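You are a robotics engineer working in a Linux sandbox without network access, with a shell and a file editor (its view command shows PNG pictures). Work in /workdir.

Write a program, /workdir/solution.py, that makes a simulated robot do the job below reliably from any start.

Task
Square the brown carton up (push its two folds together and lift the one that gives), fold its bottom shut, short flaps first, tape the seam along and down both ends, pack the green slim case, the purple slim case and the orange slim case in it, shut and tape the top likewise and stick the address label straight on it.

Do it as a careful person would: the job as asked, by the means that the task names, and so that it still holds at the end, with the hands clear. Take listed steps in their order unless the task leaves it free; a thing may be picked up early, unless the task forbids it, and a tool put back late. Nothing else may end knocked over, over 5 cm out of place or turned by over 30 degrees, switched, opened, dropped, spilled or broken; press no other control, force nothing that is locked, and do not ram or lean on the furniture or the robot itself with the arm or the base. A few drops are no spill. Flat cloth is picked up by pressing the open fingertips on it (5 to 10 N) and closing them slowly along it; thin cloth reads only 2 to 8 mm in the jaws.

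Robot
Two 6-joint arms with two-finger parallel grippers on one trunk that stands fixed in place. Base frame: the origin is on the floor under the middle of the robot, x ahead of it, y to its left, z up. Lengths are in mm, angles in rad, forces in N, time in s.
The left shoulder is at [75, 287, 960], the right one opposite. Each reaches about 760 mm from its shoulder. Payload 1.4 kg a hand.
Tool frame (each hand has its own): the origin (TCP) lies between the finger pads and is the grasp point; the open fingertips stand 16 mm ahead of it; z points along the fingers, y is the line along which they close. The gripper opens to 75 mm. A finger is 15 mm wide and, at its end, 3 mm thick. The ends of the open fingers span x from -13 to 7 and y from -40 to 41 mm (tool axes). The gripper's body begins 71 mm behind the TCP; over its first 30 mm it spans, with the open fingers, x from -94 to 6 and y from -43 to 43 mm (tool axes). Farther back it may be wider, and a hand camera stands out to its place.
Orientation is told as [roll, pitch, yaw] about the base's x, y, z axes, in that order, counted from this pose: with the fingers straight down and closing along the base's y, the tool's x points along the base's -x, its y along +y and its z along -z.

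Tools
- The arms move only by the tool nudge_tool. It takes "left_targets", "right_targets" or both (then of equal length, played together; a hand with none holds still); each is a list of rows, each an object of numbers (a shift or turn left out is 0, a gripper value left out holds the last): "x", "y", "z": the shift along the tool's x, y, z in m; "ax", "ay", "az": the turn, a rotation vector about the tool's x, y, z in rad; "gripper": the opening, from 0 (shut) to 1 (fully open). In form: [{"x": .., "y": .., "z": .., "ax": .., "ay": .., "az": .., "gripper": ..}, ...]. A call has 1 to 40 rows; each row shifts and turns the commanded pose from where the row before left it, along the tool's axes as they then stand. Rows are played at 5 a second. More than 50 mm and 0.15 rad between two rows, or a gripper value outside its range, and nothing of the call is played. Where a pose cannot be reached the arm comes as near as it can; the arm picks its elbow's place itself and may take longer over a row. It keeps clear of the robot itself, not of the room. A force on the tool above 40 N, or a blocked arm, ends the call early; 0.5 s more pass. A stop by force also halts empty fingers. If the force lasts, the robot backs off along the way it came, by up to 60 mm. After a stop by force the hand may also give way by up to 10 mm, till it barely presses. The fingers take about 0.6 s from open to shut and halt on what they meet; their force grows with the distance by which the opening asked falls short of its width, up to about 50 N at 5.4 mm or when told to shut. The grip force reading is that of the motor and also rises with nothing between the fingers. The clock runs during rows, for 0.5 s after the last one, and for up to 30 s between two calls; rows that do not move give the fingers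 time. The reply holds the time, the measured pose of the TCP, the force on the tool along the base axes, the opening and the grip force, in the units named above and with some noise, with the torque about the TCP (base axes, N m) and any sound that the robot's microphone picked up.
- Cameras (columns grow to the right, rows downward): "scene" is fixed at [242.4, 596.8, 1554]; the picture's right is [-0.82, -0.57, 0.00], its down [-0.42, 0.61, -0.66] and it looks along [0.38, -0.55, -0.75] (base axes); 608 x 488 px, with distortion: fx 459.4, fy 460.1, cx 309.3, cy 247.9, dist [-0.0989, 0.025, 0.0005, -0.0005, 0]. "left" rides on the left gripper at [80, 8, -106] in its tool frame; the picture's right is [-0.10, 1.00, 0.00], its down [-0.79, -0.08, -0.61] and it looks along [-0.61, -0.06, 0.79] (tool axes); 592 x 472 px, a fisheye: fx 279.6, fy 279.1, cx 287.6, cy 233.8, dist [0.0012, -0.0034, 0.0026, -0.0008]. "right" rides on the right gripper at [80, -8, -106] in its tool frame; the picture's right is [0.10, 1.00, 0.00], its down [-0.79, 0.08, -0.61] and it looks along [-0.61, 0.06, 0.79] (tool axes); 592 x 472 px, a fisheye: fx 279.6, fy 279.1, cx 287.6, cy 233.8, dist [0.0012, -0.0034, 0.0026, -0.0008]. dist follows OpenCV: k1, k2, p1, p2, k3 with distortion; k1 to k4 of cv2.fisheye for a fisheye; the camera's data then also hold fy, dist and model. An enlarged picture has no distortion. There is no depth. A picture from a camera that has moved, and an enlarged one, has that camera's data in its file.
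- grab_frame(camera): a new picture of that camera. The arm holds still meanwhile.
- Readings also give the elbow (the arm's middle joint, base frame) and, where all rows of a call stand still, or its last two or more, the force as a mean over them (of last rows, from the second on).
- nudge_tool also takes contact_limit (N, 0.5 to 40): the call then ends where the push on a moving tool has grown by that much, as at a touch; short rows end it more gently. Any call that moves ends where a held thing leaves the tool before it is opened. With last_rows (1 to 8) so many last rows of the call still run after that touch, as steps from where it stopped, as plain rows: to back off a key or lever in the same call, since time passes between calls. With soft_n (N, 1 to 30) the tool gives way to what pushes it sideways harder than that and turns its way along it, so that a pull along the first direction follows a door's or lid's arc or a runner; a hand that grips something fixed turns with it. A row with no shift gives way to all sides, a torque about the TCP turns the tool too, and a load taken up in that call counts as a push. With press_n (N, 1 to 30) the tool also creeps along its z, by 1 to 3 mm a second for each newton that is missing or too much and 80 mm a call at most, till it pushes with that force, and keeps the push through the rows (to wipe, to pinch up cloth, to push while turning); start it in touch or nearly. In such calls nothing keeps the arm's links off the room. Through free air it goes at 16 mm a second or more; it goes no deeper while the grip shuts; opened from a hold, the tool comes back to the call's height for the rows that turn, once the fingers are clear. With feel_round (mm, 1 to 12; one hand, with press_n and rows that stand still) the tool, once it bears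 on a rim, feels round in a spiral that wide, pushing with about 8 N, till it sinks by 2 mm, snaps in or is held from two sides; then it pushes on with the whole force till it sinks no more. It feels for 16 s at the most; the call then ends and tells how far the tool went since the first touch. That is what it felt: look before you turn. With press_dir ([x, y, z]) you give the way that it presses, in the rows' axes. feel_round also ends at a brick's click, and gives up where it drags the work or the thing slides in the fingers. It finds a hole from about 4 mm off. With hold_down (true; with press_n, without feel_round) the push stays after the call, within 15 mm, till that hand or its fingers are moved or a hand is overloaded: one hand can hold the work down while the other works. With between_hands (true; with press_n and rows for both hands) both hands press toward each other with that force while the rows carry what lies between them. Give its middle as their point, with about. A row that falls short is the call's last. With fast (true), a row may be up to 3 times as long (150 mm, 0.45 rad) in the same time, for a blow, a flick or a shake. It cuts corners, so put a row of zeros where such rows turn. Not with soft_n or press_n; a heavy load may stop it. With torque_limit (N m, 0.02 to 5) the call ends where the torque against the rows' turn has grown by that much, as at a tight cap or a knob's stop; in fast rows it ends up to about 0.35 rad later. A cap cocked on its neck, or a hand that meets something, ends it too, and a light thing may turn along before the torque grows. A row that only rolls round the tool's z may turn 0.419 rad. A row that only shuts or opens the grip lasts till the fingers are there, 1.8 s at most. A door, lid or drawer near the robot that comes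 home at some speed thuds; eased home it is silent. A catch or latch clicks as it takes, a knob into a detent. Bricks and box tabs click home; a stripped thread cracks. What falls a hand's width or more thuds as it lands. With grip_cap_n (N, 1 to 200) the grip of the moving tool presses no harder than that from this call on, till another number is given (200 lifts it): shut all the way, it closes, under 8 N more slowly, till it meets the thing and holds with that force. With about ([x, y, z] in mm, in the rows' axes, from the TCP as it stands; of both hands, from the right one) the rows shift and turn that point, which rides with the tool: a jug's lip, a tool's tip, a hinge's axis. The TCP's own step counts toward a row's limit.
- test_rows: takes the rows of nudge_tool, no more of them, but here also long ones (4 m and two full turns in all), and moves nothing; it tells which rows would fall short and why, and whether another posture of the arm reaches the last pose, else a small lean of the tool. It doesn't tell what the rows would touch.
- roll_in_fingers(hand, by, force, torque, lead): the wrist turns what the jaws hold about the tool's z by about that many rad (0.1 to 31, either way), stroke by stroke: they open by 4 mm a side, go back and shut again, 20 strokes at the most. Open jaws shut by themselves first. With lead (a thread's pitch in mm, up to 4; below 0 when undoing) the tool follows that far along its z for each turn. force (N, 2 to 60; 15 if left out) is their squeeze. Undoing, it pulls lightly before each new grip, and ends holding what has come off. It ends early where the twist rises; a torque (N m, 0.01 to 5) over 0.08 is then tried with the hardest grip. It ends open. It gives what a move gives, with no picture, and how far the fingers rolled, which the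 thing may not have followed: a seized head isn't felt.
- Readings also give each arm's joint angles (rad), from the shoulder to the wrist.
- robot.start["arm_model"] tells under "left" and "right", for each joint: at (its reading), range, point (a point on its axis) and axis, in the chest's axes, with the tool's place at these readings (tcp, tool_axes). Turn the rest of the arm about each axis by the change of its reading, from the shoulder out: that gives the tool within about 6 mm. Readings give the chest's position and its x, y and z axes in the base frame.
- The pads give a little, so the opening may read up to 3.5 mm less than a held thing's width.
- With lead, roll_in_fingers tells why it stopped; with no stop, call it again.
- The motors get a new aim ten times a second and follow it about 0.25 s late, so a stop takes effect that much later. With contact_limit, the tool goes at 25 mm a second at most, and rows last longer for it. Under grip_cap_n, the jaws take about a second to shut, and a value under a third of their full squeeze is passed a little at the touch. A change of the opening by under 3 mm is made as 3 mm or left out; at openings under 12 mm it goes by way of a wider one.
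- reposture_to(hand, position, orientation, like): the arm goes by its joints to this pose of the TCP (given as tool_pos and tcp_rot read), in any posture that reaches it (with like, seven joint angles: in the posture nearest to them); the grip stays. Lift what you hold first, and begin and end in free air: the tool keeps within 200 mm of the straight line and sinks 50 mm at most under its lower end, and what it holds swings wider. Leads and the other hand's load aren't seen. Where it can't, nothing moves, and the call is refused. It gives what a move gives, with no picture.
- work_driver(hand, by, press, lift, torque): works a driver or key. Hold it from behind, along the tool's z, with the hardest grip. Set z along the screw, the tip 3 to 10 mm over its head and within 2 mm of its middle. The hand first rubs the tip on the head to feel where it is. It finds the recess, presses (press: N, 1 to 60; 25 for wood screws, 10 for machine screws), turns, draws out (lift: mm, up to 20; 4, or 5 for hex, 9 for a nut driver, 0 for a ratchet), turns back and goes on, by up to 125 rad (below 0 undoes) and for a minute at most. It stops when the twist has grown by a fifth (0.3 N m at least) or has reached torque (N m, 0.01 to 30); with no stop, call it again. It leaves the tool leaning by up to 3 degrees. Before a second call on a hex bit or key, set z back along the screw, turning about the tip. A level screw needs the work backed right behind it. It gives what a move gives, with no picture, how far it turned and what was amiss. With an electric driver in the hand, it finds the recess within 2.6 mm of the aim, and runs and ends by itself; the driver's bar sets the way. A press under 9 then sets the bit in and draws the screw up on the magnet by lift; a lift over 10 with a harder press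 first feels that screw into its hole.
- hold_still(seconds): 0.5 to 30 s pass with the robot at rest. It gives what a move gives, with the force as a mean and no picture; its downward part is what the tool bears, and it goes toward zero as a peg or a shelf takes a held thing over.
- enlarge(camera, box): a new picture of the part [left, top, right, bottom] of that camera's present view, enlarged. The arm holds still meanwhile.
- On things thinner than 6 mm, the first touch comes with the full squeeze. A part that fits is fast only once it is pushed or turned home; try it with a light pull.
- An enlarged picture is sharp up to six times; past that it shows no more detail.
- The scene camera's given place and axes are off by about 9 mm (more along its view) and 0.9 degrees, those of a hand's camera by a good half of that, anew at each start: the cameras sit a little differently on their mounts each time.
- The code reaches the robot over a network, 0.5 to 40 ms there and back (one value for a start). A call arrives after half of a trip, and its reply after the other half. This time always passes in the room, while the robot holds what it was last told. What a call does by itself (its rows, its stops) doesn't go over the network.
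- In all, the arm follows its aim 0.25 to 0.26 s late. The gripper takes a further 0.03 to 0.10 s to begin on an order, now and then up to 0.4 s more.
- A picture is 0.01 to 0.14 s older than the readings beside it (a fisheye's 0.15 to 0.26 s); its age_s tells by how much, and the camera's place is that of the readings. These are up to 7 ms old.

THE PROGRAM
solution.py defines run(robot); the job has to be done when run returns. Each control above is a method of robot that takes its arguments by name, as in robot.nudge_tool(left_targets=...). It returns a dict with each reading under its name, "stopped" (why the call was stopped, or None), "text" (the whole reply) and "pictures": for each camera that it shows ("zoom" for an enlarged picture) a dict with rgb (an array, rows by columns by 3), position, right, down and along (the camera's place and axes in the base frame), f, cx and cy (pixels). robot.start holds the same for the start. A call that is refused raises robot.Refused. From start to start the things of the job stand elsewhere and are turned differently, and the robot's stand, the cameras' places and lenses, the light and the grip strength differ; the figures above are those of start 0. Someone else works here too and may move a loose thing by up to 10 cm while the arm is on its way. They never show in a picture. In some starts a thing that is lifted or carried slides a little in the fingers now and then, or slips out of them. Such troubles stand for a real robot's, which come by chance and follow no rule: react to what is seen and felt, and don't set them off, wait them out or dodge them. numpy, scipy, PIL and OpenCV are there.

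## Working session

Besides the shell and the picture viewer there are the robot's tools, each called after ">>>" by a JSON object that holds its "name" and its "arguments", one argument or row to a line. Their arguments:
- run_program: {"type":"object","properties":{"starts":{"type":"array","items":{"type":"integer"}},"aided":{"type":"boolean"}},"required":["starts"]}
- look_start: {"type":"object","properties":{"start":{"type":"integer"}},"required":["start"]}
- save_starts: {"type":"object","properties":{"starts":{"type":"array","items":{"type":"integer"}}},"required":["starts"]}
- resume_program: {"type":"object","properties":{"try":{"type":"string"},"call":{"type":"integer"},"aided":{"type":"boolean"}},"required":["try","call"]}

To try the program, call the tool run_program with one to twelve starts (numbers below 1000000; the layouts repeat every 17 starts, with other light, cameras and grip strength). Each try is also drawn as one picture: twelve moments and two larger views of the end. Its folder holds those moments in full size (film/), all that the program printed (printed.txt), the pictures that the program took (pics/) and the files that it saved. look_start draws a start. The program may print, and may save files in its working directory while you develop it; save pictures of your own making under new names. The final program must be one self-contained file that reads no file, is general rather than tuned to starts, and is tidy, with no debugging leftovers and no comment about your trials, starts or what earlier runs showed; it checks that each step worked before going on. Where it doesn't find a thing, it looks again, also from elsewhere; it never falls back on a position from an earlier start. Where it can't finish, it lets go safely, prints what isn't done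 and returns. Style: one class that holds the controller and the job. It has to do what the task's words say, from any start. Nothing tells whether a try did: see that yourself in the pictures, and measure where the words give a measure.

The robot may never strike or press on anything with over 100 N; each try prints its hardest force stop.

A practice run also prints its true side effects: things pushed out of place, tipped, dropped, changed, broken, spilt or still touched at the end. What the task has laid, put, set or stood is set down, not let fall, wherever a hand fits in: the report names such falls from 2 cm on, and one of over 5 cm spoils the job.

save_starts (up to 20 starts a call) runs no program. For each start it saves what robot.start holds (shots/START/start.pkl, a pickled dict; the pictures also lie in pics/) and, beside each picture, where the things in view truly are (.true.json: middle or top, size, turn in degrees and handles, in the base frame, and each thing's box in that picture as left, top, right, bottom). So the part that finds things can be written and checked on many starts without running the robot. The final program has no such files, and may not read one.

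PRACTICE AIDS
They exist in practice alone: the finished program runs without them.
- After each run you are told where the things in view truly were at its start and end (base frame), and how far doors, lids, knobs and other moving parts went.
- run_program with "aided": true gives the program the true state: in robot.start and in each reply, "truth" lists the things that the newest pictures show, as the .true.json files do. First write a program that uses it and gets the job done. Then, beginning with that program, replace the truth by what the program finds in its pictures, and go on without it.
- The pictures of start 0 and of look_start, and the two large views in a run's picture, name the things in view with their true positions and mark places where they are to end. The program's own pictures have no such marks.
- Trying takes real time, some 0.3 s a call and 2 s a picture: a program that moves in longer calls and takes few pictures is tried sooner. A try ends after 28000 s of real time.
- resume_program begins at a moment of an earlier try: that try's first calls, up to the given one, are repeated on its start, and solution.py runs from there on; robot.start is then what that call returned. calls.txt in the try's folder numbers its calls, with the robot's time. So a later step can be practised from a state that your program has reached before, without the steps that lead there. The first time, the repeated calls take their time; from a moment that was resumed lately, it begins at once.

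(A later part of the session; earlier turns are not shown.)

```bash
cd /workdir && cat src/5_find.py src/6_open.py src/7_close.py src/8_tape.py
```

```text
    # ---- Finding things ----

    def looks(self, cameras=CAMERAS):
        return [self.look(camera) for camera in cameras]

    def spot(self, name, shots, near=None):
        """Place and heading of a thing on the table, or None if these pictures do not show it."""
        kind, shape, size, height, radius = THINGS[name]
        centre, reach = (vec(500, 100, 0), 560) if near is None else (vec(*near[:2], 0), radius + 110)
        guess = sweep(shots, kind, size, centre + UP * (self.table + height), reach) - (0, 0, height, 0)
        fits = [fit(shots, kind, shape, guess + (0, 0, 0, flip), (6, 6, 2, 3), radius)
                for flip in ((0, 180) if shape is gun_shape else (0,))]
        place, quality = max(fits, key=lambda found: found[1])
        return place if quality > .5 and abs(place[2] - self.table) < 25 else None

    def find(self, name, shots=None, free=HANDS):
        """Where a thing lies now; the free hands look from elsewhere if it does not show."""
        place = self.spot(name, shots or self.looks(), self.places.get(name))
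        for degrees in LOOKOUTS:
            if place is None:
                self.retreat(*free)
                self.move(**{hand: self.posture(hand, degrees, None) for hand in free}, by_joints=True, rest=2)
                place = self.spot(name, self.looks())
        self.require(place is not None, f'the {name} was not found')
        self.places[name] = place
        return place

    def retreat(self, *hands, height=260):
        """Lifts these hands straight up till they pass over all that stands on the table."""
        for hand in hands:
            self.aim_here(hand)
        low = {hand: self.table + height - self.point(hand)[2] for hand in hands}
        if any(rise > 0 for rise in low.values()):
            self.move(**{hand: shifted(self.aim[hand], UP * rise) for hand, rise in low.items() if rise > 0})

    def come_to(self, find, hover):
        """Takes the hands to hover(place) and looks again, till the thing is still where they went."""
        place = find()
        for _ in range(4):
            self.move(**hover(place), by_joints=True, rest=2)
            earlier, place = place, find()
            if length(place[:2] - earlier[:2]) < 15:
                return place
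        raise RuntimeError('a thing kept moving')

    def follow(self, shape, guess, steps, cameras=CAMERAS):
        """The values of the carton's shape near those expected, or None if the pictures show no such shape."""
        shots = self.looks(cameras)
        values, quality = fit(shots, 'card', shape, guess, steps, 290)
        return values if quality > .85 and leftover(shots, shape(*values)) < .06 else None

    # ---- Squaring the carton and standing it up ----

    def take_stock(self):
        """Finds all things, and chooses where between them the carton is worked on."""
        shots = self.looks()
        for name in THINGS:
            self.find(name, shots)
        self.table = self.places['flat carton'][2]
        self.gun_home = self.places['tape gun']
        outlines = {name: np.vstack(THINGS[name][1](*self.places[name])) for name in THINGS}
        right = np.vstack([outlines[name] for name in CASES]
                          + [lying(block((-57, 86), (-60, 60), (0,)), *self.places['address label'])])
        x = np.clip(min(points[:, 0].min() for points in outlines.values()) + 110, 395, 445)
        y = np.clip((right[:, 1] + 152 - .7 * abs(right[:, 0] - x + 42)).max(), 245 - x / 2, 110)
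        self.work = vec(x, y, WORK_HEADING)
        self.room = right[right[:, 0] < 570, 1].max(initial=-130), outlines['tape gun'][:, 1].min() - 10

    @staticmethod
    def tilted(hand, across, tilt, pitch):
        """Fingers down and closing along `across`, the wrist leaned to the hand's own side and back."""
        ahead = cross(across, UP)
        return turn(across, -pitch) @ leaned(-ahead, across * SIDE[hand] * tilt)

    def drag_flat(self):
        """Slides the flat carton by two fingertips to where there is room at both of its folds."""
        right, left = self.room
        goal = vec(max(self.work[0], 440), min(right + 275, (right + left) / 2 + 10), self.table, 0)

        def tips(place, height=0., force=ZERO):
            middle, ahead, across = axes_of(place)
            middle[2] = self.table + 10 + height
            return {hand: Aim(middle + across * offset - ahead * 35, self.tilted(hand, across, 20, 18), force=force, grip=0)
                    for hand, offset in (('left', 160), ('right', -60))}

        for _ in range(4):
            place = self.find('flat carton')
            if length(place[:2] - goal[:2]) < 14 and abs(place[3]) < 4:
                return
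            place = self.come_to(lambda: self.find('flat carton'), lambda found: tips(found, 70))
            self.together(tips(place, 8))
            self.touch(tips(place), -UP, 6)
            starts = {hand: self.point(hand) - aim.p for hand, aim in tips(place).items()}
            path = [tips(place + share * (goal - place), force=-6 * UP) for share in (.33, .67, 1)]
            pull = {hand: path[-1][hand].p - aim.p for hand, aim in tips(place).items()}
            self.together(*({hand: shifted(aim, starts[hand], force=aim.force + 2.5 * pull[hand] / (length(pull[hand]) + 10))
                             for hand, aim in stage.items()} for stage in path), step=10)
            self.lift_off(*HANDS)
            self.places['flat carton'] = goal
            self.park(*HANDS)
        raise RuntimeError('the flat carton could not be slid into place')

    def lift_off(self, *hands, height=60):
        """Eases these hands' push where they are and lifts them."""
        eased = {hand: Aim(self.point(hand), self.aim[hand].R, self.aim[hand].at) for hand in hands}
        self.move(**{hand: [aim, shifted(aim, UP * height)] for hand, aim in eased.items()}, step=15)

    def square(self):
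        """Pushes the two folds together, lifts the right one as it gives, and bends the creases past square."""
        gap = 19
        jig = vec(-1, gap / 2 + 2.2, 16)
        rest = (gap + 4.4) * sin(23)

        def at_folds(place, wide, height=0., squeeze=0., down=0.):
            middle, _, across = axes_of(place)
            middle[2] = self.table + height
            return {'left': Aim(middle + across * (196 + wide) + UP, self.tilted('left', across, 22, 0), TIP,
                                -across * squeeze - UP * down, 0),
                    'right': Aim(middle - across * (196 + wide) + UP * rest, self.tilted('right', across, 23, 0), jig,
                                 across * squeeze - UP * down, gap)}

        place = self.come_to(lambda: self.find('flat carton'), lambda found: at_folds(found, 12, 70))
        across = axes_of(place)[2]
        self.together(at_folds(place, 12, 10))
        self.settle(*HANDS, within=2.5)
        self.touch(at_folds(place, 12), -UP, 3)
        floor = {hand: self.point(hand)[2] - aim.p[2] for hand, aim in at_folds(place, 0).items()}
        self.together({hand: shifted(aim, UP * floor[hand]) for hand, aim in at_folds(place, -2, 0, 4, 3).items()}, step=5)
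        self.table += np.mean(list(floor.values()))
        left, right = self.point('left'), self.point('right')
        self.require(abs((left - right) @ across - 392) < 12, 'the fingertips missed the folds')
        for squeeze in (9, 16):
            self.move(**{hand: shifted(self.aim[hand], p=p, force=-SIDE[hand] * squeeze * across - 4 * UP)
                         for hand, p in zip(HANDS, (left, right))})
            self.require((self.point('left') - self.point('right')) @ across > 355, 'a fingertip slipped off its fold')
        crease = (left + right) / 2 - 25 * across
        crease[2] = right[2] - 6
        slide = np.clip(self.room[0] + 155, 75, 110) + 85 - crease[1]

        def opened(angle, rocked, squeeze, left_tilt, right_tilt, slid):
            """The folds of the carton opened by `angle` and rocked to the right about its lower crease."""
            origin = crease + across * slide * slid
            a = origin + 217 * (across * cos(rocked) + UP * sin(rocked))
            c = origin + 168 * (UP * sin(angle - rocked) - across * cos(angle - rocked))
            c[2] = max(c[2], right[2])
            force = unit(c - a) * squeeze
            pitches = range(0, 50, 5) if angle > 20 else (0,)
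            return {'left': self.roomiest('left', [Aim(a, self.tilted('left', across, left_tilt, pitch), TIP,
                                                       force - UP * (1 if rocked else 3)) for pitch in pitches]),
                    'right': self.roomiest('right', [Aim(c, self.tilted('right', across, right_tilt, pitch), jig,
                                                         -force - UP * (rocked > 0)) for pitch in pitches])}

        self.together(opened(8, 0, 16, 22, 23, 0), opened(15, 0, 15, 22, 28, 0), opened(25, 0, 12, 22, 35, 0), step=7)
        self.require(self.point('right')[2] > right[2] + 25 and min(length(self.push(hand)) for hand in HANDS) > 5,
                     'the fold did not rise')
        self.together(*(opened(*stage) for stage in ((40, 8, 8, 30, 42, .1), (60, 24, 6, 45, 50, .3), (90, 38, 4.5, 55, 55, .6),
                                                     (110, 45, 4, 60, 58, .8), (128, 50, 4, 62, 60, 1))), step=10)
        self.call('hold_still', seconds=22)
        self.together(opened(108, 46, 1.5, 60, 55, 1), opened(106, 75, 1.5, 52, 45, 1), opened(102, 100, 1, 45, 38, 1), step=10)
        left, right = (self.aim[hand]._replace(force=ZERO) for hand in HANDS)
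        self.move([shifted(left, 25 * (across + UP)), shifted(left, 130 * across + 30 * UP, R=self.tilted('left', across, 45, 25))],
                  [shifted(right, 5 * UP - 15 * across), shifted(right, 90 * UP - 50 * across)], step=12)
        self.park(*HANDS)
        self.places['tube'] = vec(*(crease + across * (slide - 85))[:2], self.table, place[3], 0, 0, 0, 0)
        self.require(abs(self.find_tube()[5]) < 14, 'the carton did not stay square')

    def find_tube(self):
        place = self.follow(tube_shape, self.places['tube'], (30, 30, 0, 5, 0, 5, 5, 5))
        self.require(place is not None, 'the carton does not lie open')
        self.places['tube'] = place
        return place

    def stand_up(self):
        """Takes the lying carton by the long flaps that face the robot and raises them in two strokes."""
        lower = self.places['tube'][4]
        middle = 52.3 if lower else 136.5

        def start(place):
            foot, ahead, across = axes_of(place)
            return vec(*(foot - 127 * ahead + 168 * sin(place[5]) * across)[:2], place[3])

        def ends(x, y, angle, raised, pitch, up=0., back=0., wide=0., grip=None):
            """Both hands at the long flaps' ends, the carton being raised from lying (0) to standing (90)."""
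            end, ahead, across = axes_of((x, y, self.table + up + (middle + 126) * sin(raised) + 168 * cos(raised), angle))
            end -= back * (ahead * cos(raised) - UP * sin(raised))
            return {hand: Aim(end + SIDE[hand] * across * (86 + wide - 76 * sin(bent) * (1 - raised / 90)),
                              leaned(-ahead, (pitch - 90) * ahead), ZERO, grip=grip)
                    for hand, bent in zip(HANDS, self.places['tube'][6:])}

        first = start(self.come_to(self.find_tube, lambda found: ends(*start(found), 0, 40, 45, 32, 44, 44)))
        last = vec(self.work[0] + 45, max(self.work[1], 60), 6)
        half = vec(first[0] + 27, first[1], first[2] / 2)
        self.together(ends(*first, 0, 31, back=31))
        self.settle(*HANDS, within=2.5)
        self.together(ends(*first, 0, 31), step=12)
        self.grip_flaps(*HANDS)
        self.together(*(ends(*(first + share * (half - first)), 37 * share, 31 + 35 * share, up)
                        for share, up in ((.33, 5), (.67, 8), (1, 0))), step=15)
        for hand in HANDS:
            self.grip([hand], 16)
            self.go(hand, ends(*half, 37, 8)[hand])
            self.grip_flaps(hand)
        self.together(*(ends(*(half + share * (last - half)), 37 + 53 * share, 8 + 51 * share, up)
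                        for share, up in ((.33, 10), (.67, 12), (1, 12), (1, -2))), step=15)
        self.grip(HANDS, 40)
        self.together(ends(*last, 90, 48, back=50))
        self.park(*HANDS)
        self.places['carton'] = vec(last[0] - 55, last[1] - 6, self.table + middle, last[2], lower, 0, 0, 0, 0)

    def grip_flaps(self, *hands):
        self.grip(hands, 0, 20)
        self.require(all(self.opening(hand) > 1 for hand in hands), 'a hand missed its flap')

    def carry(self):
        """Takes the standing carton by its long flaps to where it is worked on."""

        def ends(place, up=0., grip=None):
            middle, u, v = axes_of(place)
            tops = {hand: middle - 15 * u + SIDE[hand] * v * (86 - 74 * sin(bent)) + UP * (50.5 + 74 * cos(bent) + up)
                    for hand, bent in zip(HANDS, place[7:])}
            return {hand: Aim(top, leaned(-u, -35 * u), ZERO, grip=grip) for hand, top in tops.items()}

        for _ in range(3):
            place = self.find_carton()
            if length(place[:2] - self.work[:2]) < 14 and abs(place[3] - self.work[2]) < 4:
                return
            place = self.come_to(self.find_carton, lambda found: ends(found, 65, 44))
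            goal = np.r_[self.work[:2], place[2], self.work[2], place[4:]]
            self.together(ends(place, 35), ends(place), step=12)
            self.grip_flaps(*HANDS)
            self.together(ends(place, 10), *(ends(place + share * (goal - place), 10) for share in (.33, .67, 1)), step=12)
            self.settle(*HANDS, within=3)
            self.together(ends(goal, -1), step=6)
            self.grip(HANDS, 40)
            self.together(ends(goal, 60))
            self.park(*HANDS)
            self.places['carton'] = goal
        raise RuntimeError('the carton could not be set in its place')

    # ---- Folding the flaps shut ----

    def box(self):
        return axes_of(self.places['carton'])

    def find_carton(self, flaps=None, cameras=CAMERAS):
        """Follows the standing carton, whose upper flaps are expected at these angles."""
        guess = self.places['carton'].copy()
        if flaps is not None:
            guess[5:] = flaps
        place = self.follow(standing_shape, guess, (20, 20, 0, 4, 0, 0, 0, 4, 4), cameras)
        self.require(place is not None, 'the carton does not stand as it should')
        self.places['carton'] = place
        return place

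    @staticmethod
    def skid(way, rise, swing=0., roll=0.):
        """Tool axes with which the fingers' sloping edge climbs from their tips toward `way` by `rise`."""
        edge = unit(way * cos(rise) + UP * sin(rise) + cross(UP, way) * np.tan(np.radians(swing)))
        side = unit(cross(UP, edge))
        return turn(edge, roll) @ np.column_stack([edge, side, cross(edge, side)]) @ np.array([SKID, Y, cross(SKID, Y)])

    def on_flap(self, flap, angle, lift=None, twist=None):
        """The fingers' sloping edge presses on the edge of a flap folded by `angle`, or hovers over it by `lift`."""
        middle, u, v = self.box()
        inward, away, high = {'far': (-u, 108, 47), 'near': (u, 108, 47), 'left': (-v, 86, 50.5), 'right': (v, 86, 50.5)}[flap]
        angles, *columns = np.transpose(FOLDS[flap])
        offset, rise, swing, roll, reach, force = (np.interp(angle, angles, column) for column in columns)
        side, face = cross(UP, inward), UP * sin(angle) - inward * cos(angle)
        hinge = middle - inward * away + UP * high + side * offset
        R = self.skid(-v if flap == 'right' else inward, rise, swing + (self.twists[flap] if twist is None else twist), roll)
        tip = 86 * (UP * cos(angle) + inward * sin(angle)) + 2 * face - reach * R @ SKID
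        tip -= side * (tip @ side) / 2
        if flap != 'right':
            tip += face * max(0, 2 - tip @ face)
        return Aim(hinge + tip + UP * (lift or 0), R, HEEL, -UP * force * (lift is None), 0)

    def fold(self, hand, flap, end):
        """Comes down on a flap's edge and folds it to this angle."""
        self.twists[flap] = max((0, -4, 4, -8, 8, -12, -16), key=lambda twist: min(
            .15, *(self.slack(hand, self.on_flap(flap, angle, twist=twist)) for angle, *_ in FOLDS[flap])))
        self.go(hand, self.on_flap(flap, 0, 40), by_joints=True)
        self.go(hand, self.on_flap(flap, 0, 8))
        self.settle(hand, within=3)
        self.go(hand, self.on_flap(flap, 0, 0), self.on_flap(flap, 0), step=8)
        self.fold_on(hand, flap, 0, end)

    def fold_on(self, hand, flap, start, end):
        self.go(hand, *(self.on_flap(flap, angle) for angle in np.linspace(start, end, (end - start) // 12 + 2)[1:]), step=8)
        self.require(self.point(hand)[2] < self.aim[hand].p[2] + 16, f'the {flap} flap did not fold')

    def shut_flaps(self):
        """Folds the short flaps and then the long ones; the right hand stays on the seam."""
        left, right = self.find_carton()[7:]
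        self.fold('left', 'far', 110)
        self.call('hold_still', seconds=10)
        middle, u, v = self.box()
        self.go('left', *(self.on_flap('far', angle, 8) for angle in (95, 80, 60)),
                Aim(middle + 175 * UP + 40 * (v - u), leaned(v, 25 * v - 20 * u)))
        self.find_carton((62, 0, left, right))
        self.fold('left', 'near', 105)
        self.find_carton((105, 125, left, right), ('scene', 'right'))
        self.fold('right', 'right', 44)
        middle, u, v = self.box()
        self.go('left', self.on_flap('near', 95, 8), self.on_flap('near', 60, 15),
                Aim(middle + 175 * UP + 60 * v - 50 * u, leaned(-u, 25 * v - 20 * u)))
        self.park('left')
        self.fold_on('right', 'right', 44, 88)
        self.go('right', self.on_flap('right', 60, 15), self.on_flap('right', 30, 30))
        self.find_carton((86, 88, left, 45))
        self.fold('right', 'left', 90)
        self.find_carton((90, 90, 90, 85), ('scene', 'left'))

    # ---- Taping ----

    @staticmethod
    def on_handle(place, along, height=0., grip=None, head_first=True):
        """The left hand on the lying gun's handle, with its camera or its back toward the gun's head."""
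        origin, ahead, _ = axes_of(place)
        return Aim(origin + along * ahead + UP * (25 + height), leaned(ahead if head_first else -ahead), ZERO, grip=grip)

    def take_gun(self, along, head_first):
        """Grips the lying gun's handle and tells where the gun lay."""

        def find():
            return np.r_[self.find('tape gun', free=('left',))[:2], self.table, self.places['tape gun'][3]]

        place = self.come_to(find, lambda found: {'left': self.on_handle(found, along, 110, 60, head_first)})
        self.go('left', self.on_handle(place, along, 35, 60, head_first))
        self.settle('left', within=2)
        self.go('left', self.on_handle(place, along, 0, 60, head_first), step=12)
        self.settle('left', within=2)
        self.grip(['left'], 0)
        self.require(17 < self.opening('left') < 27, 'the hand missed the handle of the tape gun')
        return place

    def slide_gun(self, goal):
        """Slides the gun on the table to another place and heading."""
        for _ in range(3):
            place = self.find('tape gun')
            if length(place[:2] - goal[:2]) < 25 and abs(place[3] - goal[3]) < 10:
                return
            place = self.take_gun(20, False)
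            goal = np.r_[goal[:2], self.table, goal[3]]
            self.go('left', *(self.on_handle(place + share * (goal - place), 20, 2, head_first=False) for share in (.33, .67, 1)),
                    step=12, swing=4)
            self.settle('left', within=4)
            self.let_gun_go(goal)
        raise RuntimeError('the tape gun could not be slid into place')

    def let_gun_go(self, place):
        self.places['tape gun'], self.load['left'] = place, (0., ZERO)
        self.aim_here('left')
        self.grip(['left'], 60)
        self.go('left', shifted(self.aim['left'], 110 * UP))
        self.park('left')

    def gun_rest(self):
        """Where the gun lies between uses, turned so that the left hand can take it head first."""
        return vec(self.work[0] + 10, 335, self.table, 100)

    def turn_gun(self):
        self.slide_gun(self.gun_rest())

    def fetch_gun(self):
        place = self.take_gun(46, True)
        self.load['left'] = GUN_WEIGHT
        self.go('left', self.on_handle(place, 46, 130), step=15)

    def lay_gun_down(self):
        place = self.gun_rest()
        self.go('left', self.on_handle(place, 46, 150), by_joints=True)
        self.go('left', self.on_handle(place, 46, 25), step=15)
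        self.load['left'] = 0., ZERO
        self.go('left', self.on_handle(place, 46, 0), step=6)
        self.let_gun_go(place)

    def roller(self, along, high, lean=0., force=ZERO, aside=0.):
        """The gun's roller at this place over the seam, its handle leaning ahead by `lean`."""
        middle, u, v = self.box()
        x = -UP * cos(lean) - u * sin(lean)
        return Aim(middle + along * u + aside * v + UP * (52.5 + high), np.column_stack([x, cross(-v, x), -v]), self.roller_at, force)

    def roll(self, aim, normal, force):
        """Rolls on to the aim, pressing on the face with this outward normal, while the right hand holds against it."""
        here, drag = self.point('left'), self.push('left')
        self.require(abs((here - aim.p) @ normal) < 22, 'the roller lost the carton')
        drag = .9 * (drag - normal * (drag @ normal))
        self.aim['left'] = shifted(self.aim['left'], normal * ((here - self.aim['left'].p) @ normal))
        self.move(shifted(aim, normal * ((here - aim.p) @ normal), force=drag * min(1, 4 / length(drag)) - force * normal),
                  self.braced(.6 * force * normal), step=8, swing=3.5)

    def braced(self, against=ZERO):
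        return shifted(self.aim['right'], force=self.aim['right'].force * UP + against * (1, 1, 0))

    def run_tape(self):
        """Rolls the tape up the near end, along the seam and down the far end, and cuts it there."""
        middle, u, v = self.box()
        self.go('left', self.roller(-150, 70, aside=90), by_joints=True)
        self.go('left', self.roller(-160, 10), self.roller(-150, -50))
        self.settle('left', within=2.5)
        self.touch({'left': self.roller(-132, -50)}, u, 3, 34)
        for high in (-50, -35, -16):
            self.roll(self.roller(-125, high), -u, 7)
        self.roll(self.roller(-125, -14), -u, 1)
        self.move([self.roller(-125, 40), self.roller(-97, 40)], self.braced(), step=10)
        self.touch({'left': self.roller(-97, 22)}, -UP, 4)
        for along in (-97, -70, -45):
            self.roll(self.roller(along, 12), UP, 9)
        hold = Aim(middle + 10 * u - 66 * v + 52.5 * UP, leaned(-u, -40 * v - 26 * u))
        eased = Aim(self.point('right'), self.aim['right'].R, self.aim['right'].at, -3 * UP)
        self.go('right', eased, shifted(eased, 40 * UP - 30 * v, force=ZERO), shifted(hold, 25 * UP), step=12)
        self.touch({'right': shifted(hold, 8 * UP)}, -UP, 10)
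        for along, lean in ((-20, 0), (5, 0), (30, 0), (50, 10), (65, 25), (80, 40), (92, 52), (102, 52), (108, 52)):
            self.roll(self.roller(along, 12, lean), UP, 9)
        self.go('left', self.roller(108, 14, 52), self.roller(138, 14, 52), self.roller(138, -14, 52), step=6)
        self.settle('left', within=3)
        self.touch({'left': self.roller(132, -12, 52)}, -u, 3)
        for high in (-12, -25, -40, -55, -65):
            self.roll(self.roller(125, high, 52), u, 7)
        for lean in (45, 38, 30):
            self.roll(self.roller(125, -65, lean), u, 5)
        self.move([self.roller(160, -55, 40), self.roller(175, 30, 5)], self.braced())
        self.go('left', self.roller(0, 70), self.roller(-100, 70, aside=150))
        self.lift_off('right')
        self.park('right')
```

```bash
cd /workdir && cat solution.py dev/h.py dev/build.py && cat dev/L dev/T dev/F dev/py
```

```text
import sys; sys.path.insert(0,'/workdir/dev')
from h import *
def see(s): s.looks()
def run(robot): auto(robot,['calibrate','take_stock','drag_flat','square','stand_up','carry','turn_gun','shut_flaps','fetch_gun',inhand,'run_tape',inhand,'lay_gun_down',see])
"""dev harness: logging, pictures, truth, checkpoints"""
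import sys,os,pickle,copy,inspect,time,traceback
sys.path[:0]=['/workdir','/workdir/dev']
_src=''.join(open(f).read() for f in sorted(__import__('glob').glob('/workdir/src/[0-9]*.py')))
open('core_used.py','w').write(_src); sys.path.insert(0,os.getcwd()); sys.dont_write_bytecode=True
from core_used import *
np.set_printoptions(precision=1,suppress=True,linewidth=200)
def I(v): return str(np.round(np.asarray(v,float)).astype(int).tolist()).replace(' ','')
SKIP=('robot','lf','tf')
class Dev(CartonJob):
    def __init__(s,robot,resume=None):
        s.n=0; s.lf=open('log.txt','w'); s.tf=open('trace.txt','w'); s.truth={}; s.fresh={}
        CartonJob.__init__(s,robot); s.note(robot.start)
        if resume:
            t,c=resume; d=pickle.load(open(f'/workdir/runs/{t}/ck{c}.pk','rb')); s.__dict__.update(d); s.reading.update({k:v for k,v in robot.start.items() if k!='pictures'})
            for f in d.get('extra',{}): pass
    def note(s,r):
        if r.get('truth') is not None:
            s.fresh={t['name']:t for t in r['truth']}; s.truth.update(s.fresh)
    def log(s,*a): print(*a,file=s.lf,flush=True); print('==',*a,file=s.tf,flush=True)
    def ck(s,tag=''):
        pickle.dump({k:v for k,v in s.__dict__.items() if k not in SKIP},open(f'ck{s.n}.pk','wb')); s.log('CK',s.n,tag,'t%.0f'%s.reading['clock'])
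    def call(s,control,**k):
        r=CartonJob.call(s,control,**k); s.n+=1; s.note(r)
        for l in r['text'].split('\n'):
            if not l.startswith(('clock','stops so','left_','right_','chest','left joints','right joints')) and l.strip() and control!='grab_frame': (s.log if not l.startswith('heard') else lambda *a:print(*a,file=s.tf))('  #%d>>'%s.n,l[:170])
        return r
    def where(s):
        return '<'.join(f'{f.function}:{f.lineno}' for f in inspect.stack(0)[2:6] if f.function not in('go','together','move','grip','run','<module>','look','where'))[:60]
    def move(s,left=None,right=None,**k):
        try: CartonJob.move(s,left,right,**k)
        finally:
            for h,w in zip(HANDS,(left,right)):
                if w:
                    a=s.aim[h]; R=forward(h,s.joints(h))[1]
                    print(f"#{s.n} t{s.reading['clock']:.0f} {s.where()} {h[0]} p{I(s.point(h))} e{I(s.point(h)-a.p)} r{I(np.degrees(rotvec(R@a.R.T)))} F{I(s.push(h))} g{s.opening(h):.0f} m{s.slack(h,a):.2f}",file=s.tf,flush=True)
    def look(s,camera,name=None):
        shot=CartonJob.look(s,camera); nm=f'p{s.n:03d}_{name or camera}'
        if not getattr(s,'nopics',0):
            cv2.imwrite(nm+'.png',shot['rgb'][:,:,::-1]); pickle.dump(dict(shot,truth=s.fresh,where=s.where()),open(nm+'.pkl','wb'))
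        return shot
    def T(s,name=''): return s.truth[('brown carton '+name).strip()]
    def flaps(s,end='bottom'): return ' '.join('%s%.0f'%(n[0],s.truth.get(f'brown carton {n} {end} flap',{'now':-99})['now']) for n in('left','right','front','back'))+' sq%.0f'%s.T('left wall')['now']
    def spot(s,name,shots,near=None):
        p=CartonJob.spot(s,name,shots,near); tn={'flat carton':'brown carton','tape gun':'red tape gun'}.get(name,name.replace(' case',' slim case')); t=s.truth.get(tn); o=''
        if t and p is not None:
            c=vec(*t['centre']); yaw=t['yaw']
            if name=='flat carton': c=c+turn(UP,yaw)@vec(85,0,0)
            if name=='tape gun': c=c+turn(UP,yaw)@vec(-91,-16,0)
            if name in('flat carton','address label'): yaw+=90
            o='d'+I([*(p[:2]-c[:2]),(p[3]-yaw+90)%180-90])
        print('spot',name,None if p is None else I(p),o,'q%.2f'%QL[-1],file=s.tf if p is not None else s.lf,flush=True); return p
    def follow(s,shape,guess,steps,*a,**k):
        p=CartonJob.follow(s,shape,guess,steps,*a,**k); print('follow',shape.__name__,None if p is None else I(p),'q%.2f l%.3f'%(QL[-1],LL[-1]),s.tru(),file=s.tf if p is not None else s.lf,flush=True); return p
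    def tru(s):
        try:
            f,k,l,r=(vec(*s.T(n)['centre']) for n in('','back wall','left wall','right wall')); c=(f+k+l+r)/4; v=f-k; v*=np.sign(v[1])
            return 'TRUE '+I([*c,heading(v)-90])+' B '+s.flaps()+' T '+s.flaps('top')[:-5]
        except KeyError: return 'TRUE ?'
import core_used as _C
QL=[0];LL=[0]; _fit,_lo=_C.fit,_C.leftover
def _f(*a,**k):
    r=_fit(*a,**k); QL.append(r[1]); return r
def _l(*a,**k):
    r=_lo(*a,**k); LL.append(r); return r
_C.fit,_C.leftover=_f,_l
def steps(s,*names):
    for n in names:
        getattr(s,n)(); s.ck(n+' '+s.tru())
def go(robot,fn,resume=None,cls=Dev):
    s=cls(robot,resume)
    try: fn(s)
    except Exception as e: s.log('EXC',repr(e),[f'{f.name}:{f.lineno}' for f in traceback.extract_tb(e.__traceback__)[1:]]); print('EXC',repr(e)[:150])
def auto(robot,plan,redo=0,cls=Dev):
    """plan: list of step names or callables; a resumed run goes on after the step of its checkpoint"""
    import glob
    res=None
    if robot.start['clock']>1:
        c=[]
        for f in sorted(glob.glob('/workdir/runs/*/ck*.pk'))[::-1][:400]:
            try: d=pickle.load(open(f,'rb')); r=d['reading']
            except Exception: continue
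            c.append((abs(r['clock']-robot.start['clock'])/10+sum(length(vec(*r[h+'_tool_pos'])-robot.start[h+'_tool_pos']) for h in HANDS),len(c),f,d['n']))
        e,_,f,n=min(c); res=f.split('/')[-2],n
    def main(s):
        if res: s.log('resumed',res,'%.2f'%e)
        k=getattr(s,'stage',2 if res else 0)-redo*bool(res)
        for i,st in list(enumerate(plan))[k:]:
            s.nopics=st=='calibrate'
            if isinstance(st,str): n,*a=st.split(':'); getattr(s,n)(*a)
            else: st(s)
            s.stage=i+1; s.ck((st if isinstance(st,str) else st.__name__)+' '+s.tru())
    go(robot,main,res,cls)
def _fo(s,hand,flap,a,b,_f=CartonJob.fold_on):
    try: _f(s,hand,flap,a,b)
    finally:
        if s.truth: s.note(s.call('grab_frame',camera='scene')); print('   ',flap,b,'tw',s.twists[flap],s.tru(),file=s.tf)
Dev.fold_on=_fo
def _ro(s,aim,n,f,_f=CartonJob.roll):
    k=len(s.sounds); _f(s,aim,n,f); c,u,v=s.box(); B=np.c_[u,v,UP]
    print('    roll',I((s.point('left')-c-52.5*UP)@B),I(s.push('left')@B),I((s.point('right')-c-52.5*UP)@B),[x[7:] for x in s.sounds[k:]],file=s.tf)
Dev.roll=_ro
def inhand(s):
    if not s.truth: return
    s.looks(('scene','left')); t=s.fresh.get('red tape gun')
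    if t:
        p,R=forward('left',s.joints('left')); s.log('gun centre',I((vec(*t['centre'])-p)@R),'(45,-16,0) handle',[I((vec(*h)-p)@R) for h in t.get('handles',[])],'(-46,0,0) w',s.opening('left'))
import glob
open('/workdir/core.py','w').write(''.join(open(f).read() for f in sorted(glob.glob('/workdir/src/[0-9]*.py'))))
#!/bin/bash
# logs of the newest N runs (all starts of those runs)
cd /workdir/runs; n=$(ls | cut -c1-3 | sort -u | tail -n ${1:-1}); for k in $n; do for d in ${k}_*; do echo "--- $d"; sed 's/  */ /g' $d/log.txt | cut -c1-${2:-260}; done; done
#!/bin/bash
# trace of run $1 from call $2 (to $3)
awk -v a=$2 -v b=${3:-99999} '/^#/{n=substr($1,2)+0} n>=a&&n<=b' /workdir/runs/$1*/trace.txt | grep -v "settle:" | sed -E 's/ t[0-9]+ ([a-z_]+):[0-9]+[^ ]* / \1 /; s/_shape//' | cut -c1-150
#!/bin/bash
# montage of film frames: F run i j k...
r=$(ls -d /workdir/runs/$1* | head -1); shift; fs=(); a=($r/film/*.png); for i in "$@"; do fs+=("${a[$i]}"); done
python3 /workdir/dev/mont.py /workdir/dev/a.png ${C:-3} ${W:-500} "${fs[@]}"
#!/bin/bash
PYTHONPATH=$PYTHONPATH:/workdir/dev exec timeout ${T:-500} python3 "$@"
```

```bash
cd /workdir && dev/T 073_start4 196 260 | cut -c1-170; cat dev/dd.py; cat dev/pv.py
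```

```text
#196 fold l p[300,-43,1001] e[-1,1,4] r[0,0,0] F[0,-1,-10] g0 m0.45
#197 fold_on l p[374,18,888] e[-10,6,-17] r[3,2,-1] F[1,1,-5] g0 m0.55
    near 105 tw 0 TRUE [414,50,876,33] B l104 r121 f0 b1 sq90 T l0 r1 f2 b-0
follow standing [410,49,874,33,0,105,125,2,1] q0.97 l0.028 TRUE [414,50,876,33] B l104 r122 f0 b1 sq90 T l0 r1 f2 b-0
#201 fold r p[481,19,1059] e[-2,2,3] r[0,0,0] F[0,-1,0] g0 m0.18
#202 fold r p[483,20,1017] e[0,4,-7] r[0,1,0] F[-1,-2,1] g0 m0.33
#204 fold r p[480,18,1017] e[-2,2,2] r[0,0,0] F[1,0,-8] g0 m0.36
#205 fold_on r p[454,60,999] e[5,-6,10] r[-2,-1,-1] F[0,3,-9] g0 m0.29
    right 44 tw -12 TRUE [414,53,876,33] B l108 r124 f0 b32 sq90 T l0 r1 f4 b-2
#207 shut_flaps l p[337,74,1053] e[1,2,4] r[-1,0,0] F[0,-1,-1] g0 m0.47
#208 park l p[232,366,1000] e[2,1,2] r[0,0,0] F[0,0,-1] g0 m0.43
#209 fold_on r p[433,86,923] e[1,2,-3] r[-1,0,0] F[0,-1,-5] g0 m0.24
    right 88 tw -12 TRUE [418,44,876,33] B l91 r90 f0 b88 sq89 T l0 r1 f-0 b4
#211 shut_flaps r p[461,53,1027] e[2,1,-7] r[-1,1,0] F[-1,-1,1] g0 m0.31
follow standing [415,47,874,34,0,86,88,-1,46] q0.96 l0.015 TRUE [418,47,876,33] B l86 r88 f0 b44 sq89 T l0 r1 f0 b1
#215 fold r p[346,147,1049] e[-4,1,8] r[1,0,1] F[0,0,-1] g0 m0.07
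#216 fold r p[348,148,1005] e[-2,3,-4] r[0,1,1] F[0,-1,1] g0 m0.28
#219 fold r p[346,143,1003] e[-4,-2,2] r[0,1,0] F[1,1,-11] g0 m0.32
#220 fold_on r p[403,84,928] e[-16,7,2] r[-1,2,2] F[2,-2,-12] g0 m0.15
    left 90 tw 0 TRUE [434,34,876,34] B l90 r90 f89 b80 sq90 T l0 r1 f-4 b1
follow standing [430,37,874,33,0,90,90,90,86] q0.93 l0.007 TRUE [434,34,876,34] B l90 r90 f89 b80 sq90 T l0 r1 f-4 b1
== CK 223 shut_flaps TRUE [434,34,876,34] B l90 r90 f89 b80 sq90 T l0 r1 f-4 b1 t387
spot tape gun [403,342,741,102] d[-4,6,2] q0.85
#227 come_to l p[394,390,870] e[1,3,-2] r[0,0,0] F[0,-1,2] g60 m0.50
spot tape gun [402,343,744,101] d[-5,7,1] q0.82
#231 take_gun l p[391,392,797] e[-2,4,0] r[0,1,0] F[0,-1,0] g60 m0.49
#236 take_gun l p[389,389,760] e[-4,1,-2] r[0,1,0] F[0,0,1] g60 m0.49
#239 take_gun l p[393,388,763] e[0,0,0] r[0,0,0] F[0,0,0] g22 m0.49
#240 fetch_gun l p[394,388,890] e[1,0,-2] r[-1,1,1] F[0,0,1] g22 m0.49
== CK 240 fetch_gun TRUE [435,33,876,34] B l90 r90 f90 b80 sq90 T l0 r1 f-5 b1 t407
== gun centre [39,-16,-6] (45,-16,0) handle ['[-55,1,-5]'] (-46,0,0) w 21.8
== CK 242 inhand TRUE [435,33,876,34] B l90 r90 f90 b80 sq90 T l0 r1 f-5 b1 t407
#243 run_tape l p[257,28,1011] e[2,-1,15] r[-3,0,0] F[3,-3,-4] g22 m0.76
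==   #244>> left hand out of reach, approached as far as the arm can: row 6 (row 6: the arm would meet the other arm; short by 8.0 mm and 0.0 rad)
==   #244>> the right forearm leant on something, up to 17 N
#244 run_tape l p[303,-51,951] e[-1,-5,74] r[-4,-1,2] F[29,-34,-31] g22 m0.50
== EXC Refused('it found no way there; nothing moved') ['main:90', 'run_tape:1168', 'go:653', 'move:31', 'move:639', 'regain_command:647', 'call:24', 
from fake import *
class D(Dev):
    def follow(s,shape,guess,*a,**k): return guess
    def find(s,name,*a,**k): return s.places[name]
    def settle(s,*a,**k): pass
    def grip_flaps(s,*a): pass
    def require(s,*a): pass
    def touch(s,aims,way,force,search=24): s.move(**{h:shifted(a,way*8) for h,a in aims.items()})
def low(): return [(l.split()[2].split('<')[0],l.split()[3],l.split()[-1]) for l in open('trace.txt') if l.startswith('#') and float(l.split()[-1][1:])<.15]
if __name__=='__main__':
 for x,y in((395,48),(445,25)):
  for z in(136.5,52.3):
    s=D(Fake(4)); s.nopics=1; s.park(*HANDS); s.work=vec(x,y,35); s.places['carton']=vec(x+15,y-18,740+z,34,0,90,90,90,90); s.places['tape gun']=vec(400,480,740,12)
    s.turn_gun(); s.twists['left']=0; s.go('right',s.on_flap('left',90)); s.fetch_gun(); s.run_tape(); s.lay_gun_down(); print(x,z,low())
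"""offline perception helpers"""
import sys; sys.path.insert(0,'/workdir/dev')
from fake import *
import glob
def load(run,pat): return [pickle.load(open(f,'rb')) for f in sorted(glob.glob(f'/workdir/runs/{run}/{pat}.pkl'))]
def show(shots,kind,parts,radius,size=300):
    o=[]
    for sh in shots:
        c=np.vstack(parts).mean(0); v=window(sh,kind,c,radius); g=plane(v[1]+v[2][:,2]*v[3]*radius/200,v[2][:,0],v[2][:,1],radius,radius,radius/200)[:401,:401]
        im=np.dstack([sample(sh,sh['rgb'][:,:,k].astype(np.float32),g) for k in(2,1,0)]).astype(np.uint8); w=np.dstack([(v[0]*100+128).astype(np.uint8)]*3)
        ct=cv2.findContours(outline(v,parts),cv2.RETR_LIST,cv2.CHAIN_APPROX_NONE)[0]
        for x in(im,w): cv2.drawContours(x,ct,-1,(255,255,0) if x is im else (0,0,255),1)
        o.append(np.vstack([cv2.resize(x,(size,size),interpolation=cv2.INTER_AREA) for x in(im,w)]))
    return np.hstack(o)
```

```bash
cd /workdir && cat dev/fake.py && cat dev/clear.py | head -50
```

```text
"""ideal robot for dry runs: follows its command exactly"""
import sys,os,pickle; os.makedirs('/tmp/dry',exist_ok=True); os.chdir('/tmp/dry'); sys.path.insert(0,'/workdir/dev')
from h import *
class Fake:
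    Refused=Exception
    def __init__(s,n):
        s.start=pickle.load(open(f'/workdir/shots/{n}/start.pkl','rb')); s.r=dict(s.start)
        s.P={h:forward(h,np.delete(s.r[h+'_joint angles'],2)) for h in HANDS}
    def nudge_tool(s,**k):
        for h in HANDS:
            p,R=s.P[h]
            for w in k.get(h+'_targets',[]):
                p=p+R@vec(*[w.get(a,0) for a in'xyz'])*1000; R=R@matrix([w.get(a,0) for a in('ax','ay','az')])
                if 'gripper' in w: s.r[h+'_grip_width']=w['gripper']*75
            s.P[h]=p,R; s.r[h+'_joint angles']=np.insert(inverse(h,p,R),2,0); s.r[h+'_tool_pos']=p; s.r[h+'_tcp_rot']=Rotation.from_matrix(R@FINGERS_DOWN).as_euler('xyz')
        return dict(s.r,stopped=None,text='')
    def grab_frame(s,camera): return dict(s.r,stopped=None,text='')
    def hold_still(s,seconds): return dict(s.r,stopped=None,text='')
if __name__=='__main__':
    s=Dev(Fake(4)); s.nopics=1; t=time.time(); S=s.survey(); print(time.time()-t); print(open('trace.txt').read()[-500:])
    s=Dev(Fake(4)); im=[]
    for c in CAMERAS:
        x=s.look(c); m=robot_mask(x); a=x['rgb'].copy(); a[m,0]=160; im.append(cv2.resize(a,(500,400)))
    cv2.imwrite('/workdir/dev/a.png',np.hstack(im)[:,:,::-1])
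from mo import *
def hand_points(h,w):
    P=[]
    for z,x0,t in((16,-5,2),(6,-14,4),(-4,-23,5.5),(-12,-31,7),(-22,-40,11),(-33,-50,16),(-44,-70,21),(-51,-95,24),(-64,-95,26)):
        for x in np.linspace(x0,7,2+int((7-x0)/12)):
            for sd in(1,-1): P+=[(x,sd*(w/2+.1),z),(x,sd*(w/2+t),z)]
    P+=[(x,y,z) for x in np.linspace(-97,7,8) for y in np.linspace(-44,44,8) for z in(-70,-90)]
    P+=[(-46+29*np.cos(a),29*np.sin(a),z) for a in np.arange(0,6.28,.5) for z in(-105,-125,-145,-170,-195)]
    P+=[(x,8*SG[h],-126) for x in range(-15,75,10)]+[(85+a,8*SG[h]+y,-126+c) for a,c in((16,0),(-16,0),(0,16),(0,-16)) for y in(-12,12)]
    return np.array(P,float)
def world(h,a,w): return hand_points(h,w)@a.R.T+a.tcp
def boxd(P,c,R,half):
    q=np.abs((P-c)@R)-half; return np.linalg.norm(np.maximum(q,0),axis=1)+np.minimum(q.max(1),0)
def carton(c,R,up=(0,0,0,0),dn=(0,0,0,0)):
    """panels; R columns: seam dir, across, axis up. flap angles: +u,-u (short), +v,-v (long)"""
    out={}
    for i,(n,ax,d,hh,wd,fw) in enumerate((('u+',V(1,0,0),110,47,85,79),('u-',V(-1,0,0),110,47,85,79),('v+',V(0,1,0),86,50.5,110,104),('v-',V(0,-1,0),86,50.5,110,104))):
        t=np.cross(UP,ax); out[n]=(c+R@ax*d,R@np.c_[ax,t,UP],V(1.8,wd,hh))
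        for sg,A,nm in((1,up,'^'),(-1,dn,'_')):
            a=D(A[i]); dr=sg*UP*np.cos(a)-ax*np.sin(a); out[n+nm]=(c+R@(ax*d+sg*UP*hh+dr*43),R@np.c_[np.cross(t,dr),t,dr],V(1.8,fw,43))
    return out
def gaps(h,a,w,panels,lim=12):
    P=world(h,a,w); o=[]
    for n,bx in panels.items():
        d=boxd(P,*bx); i=d.argmin()
        if d[i]<lim: o.append('%s %.0f@%s'%(n,d[i],hand_points(h,w)[i].astype(int).tolist()))
    if P[:,2].min()<745: o.append('table %.0f'%(P[:,2].min()-740))
    return o
```

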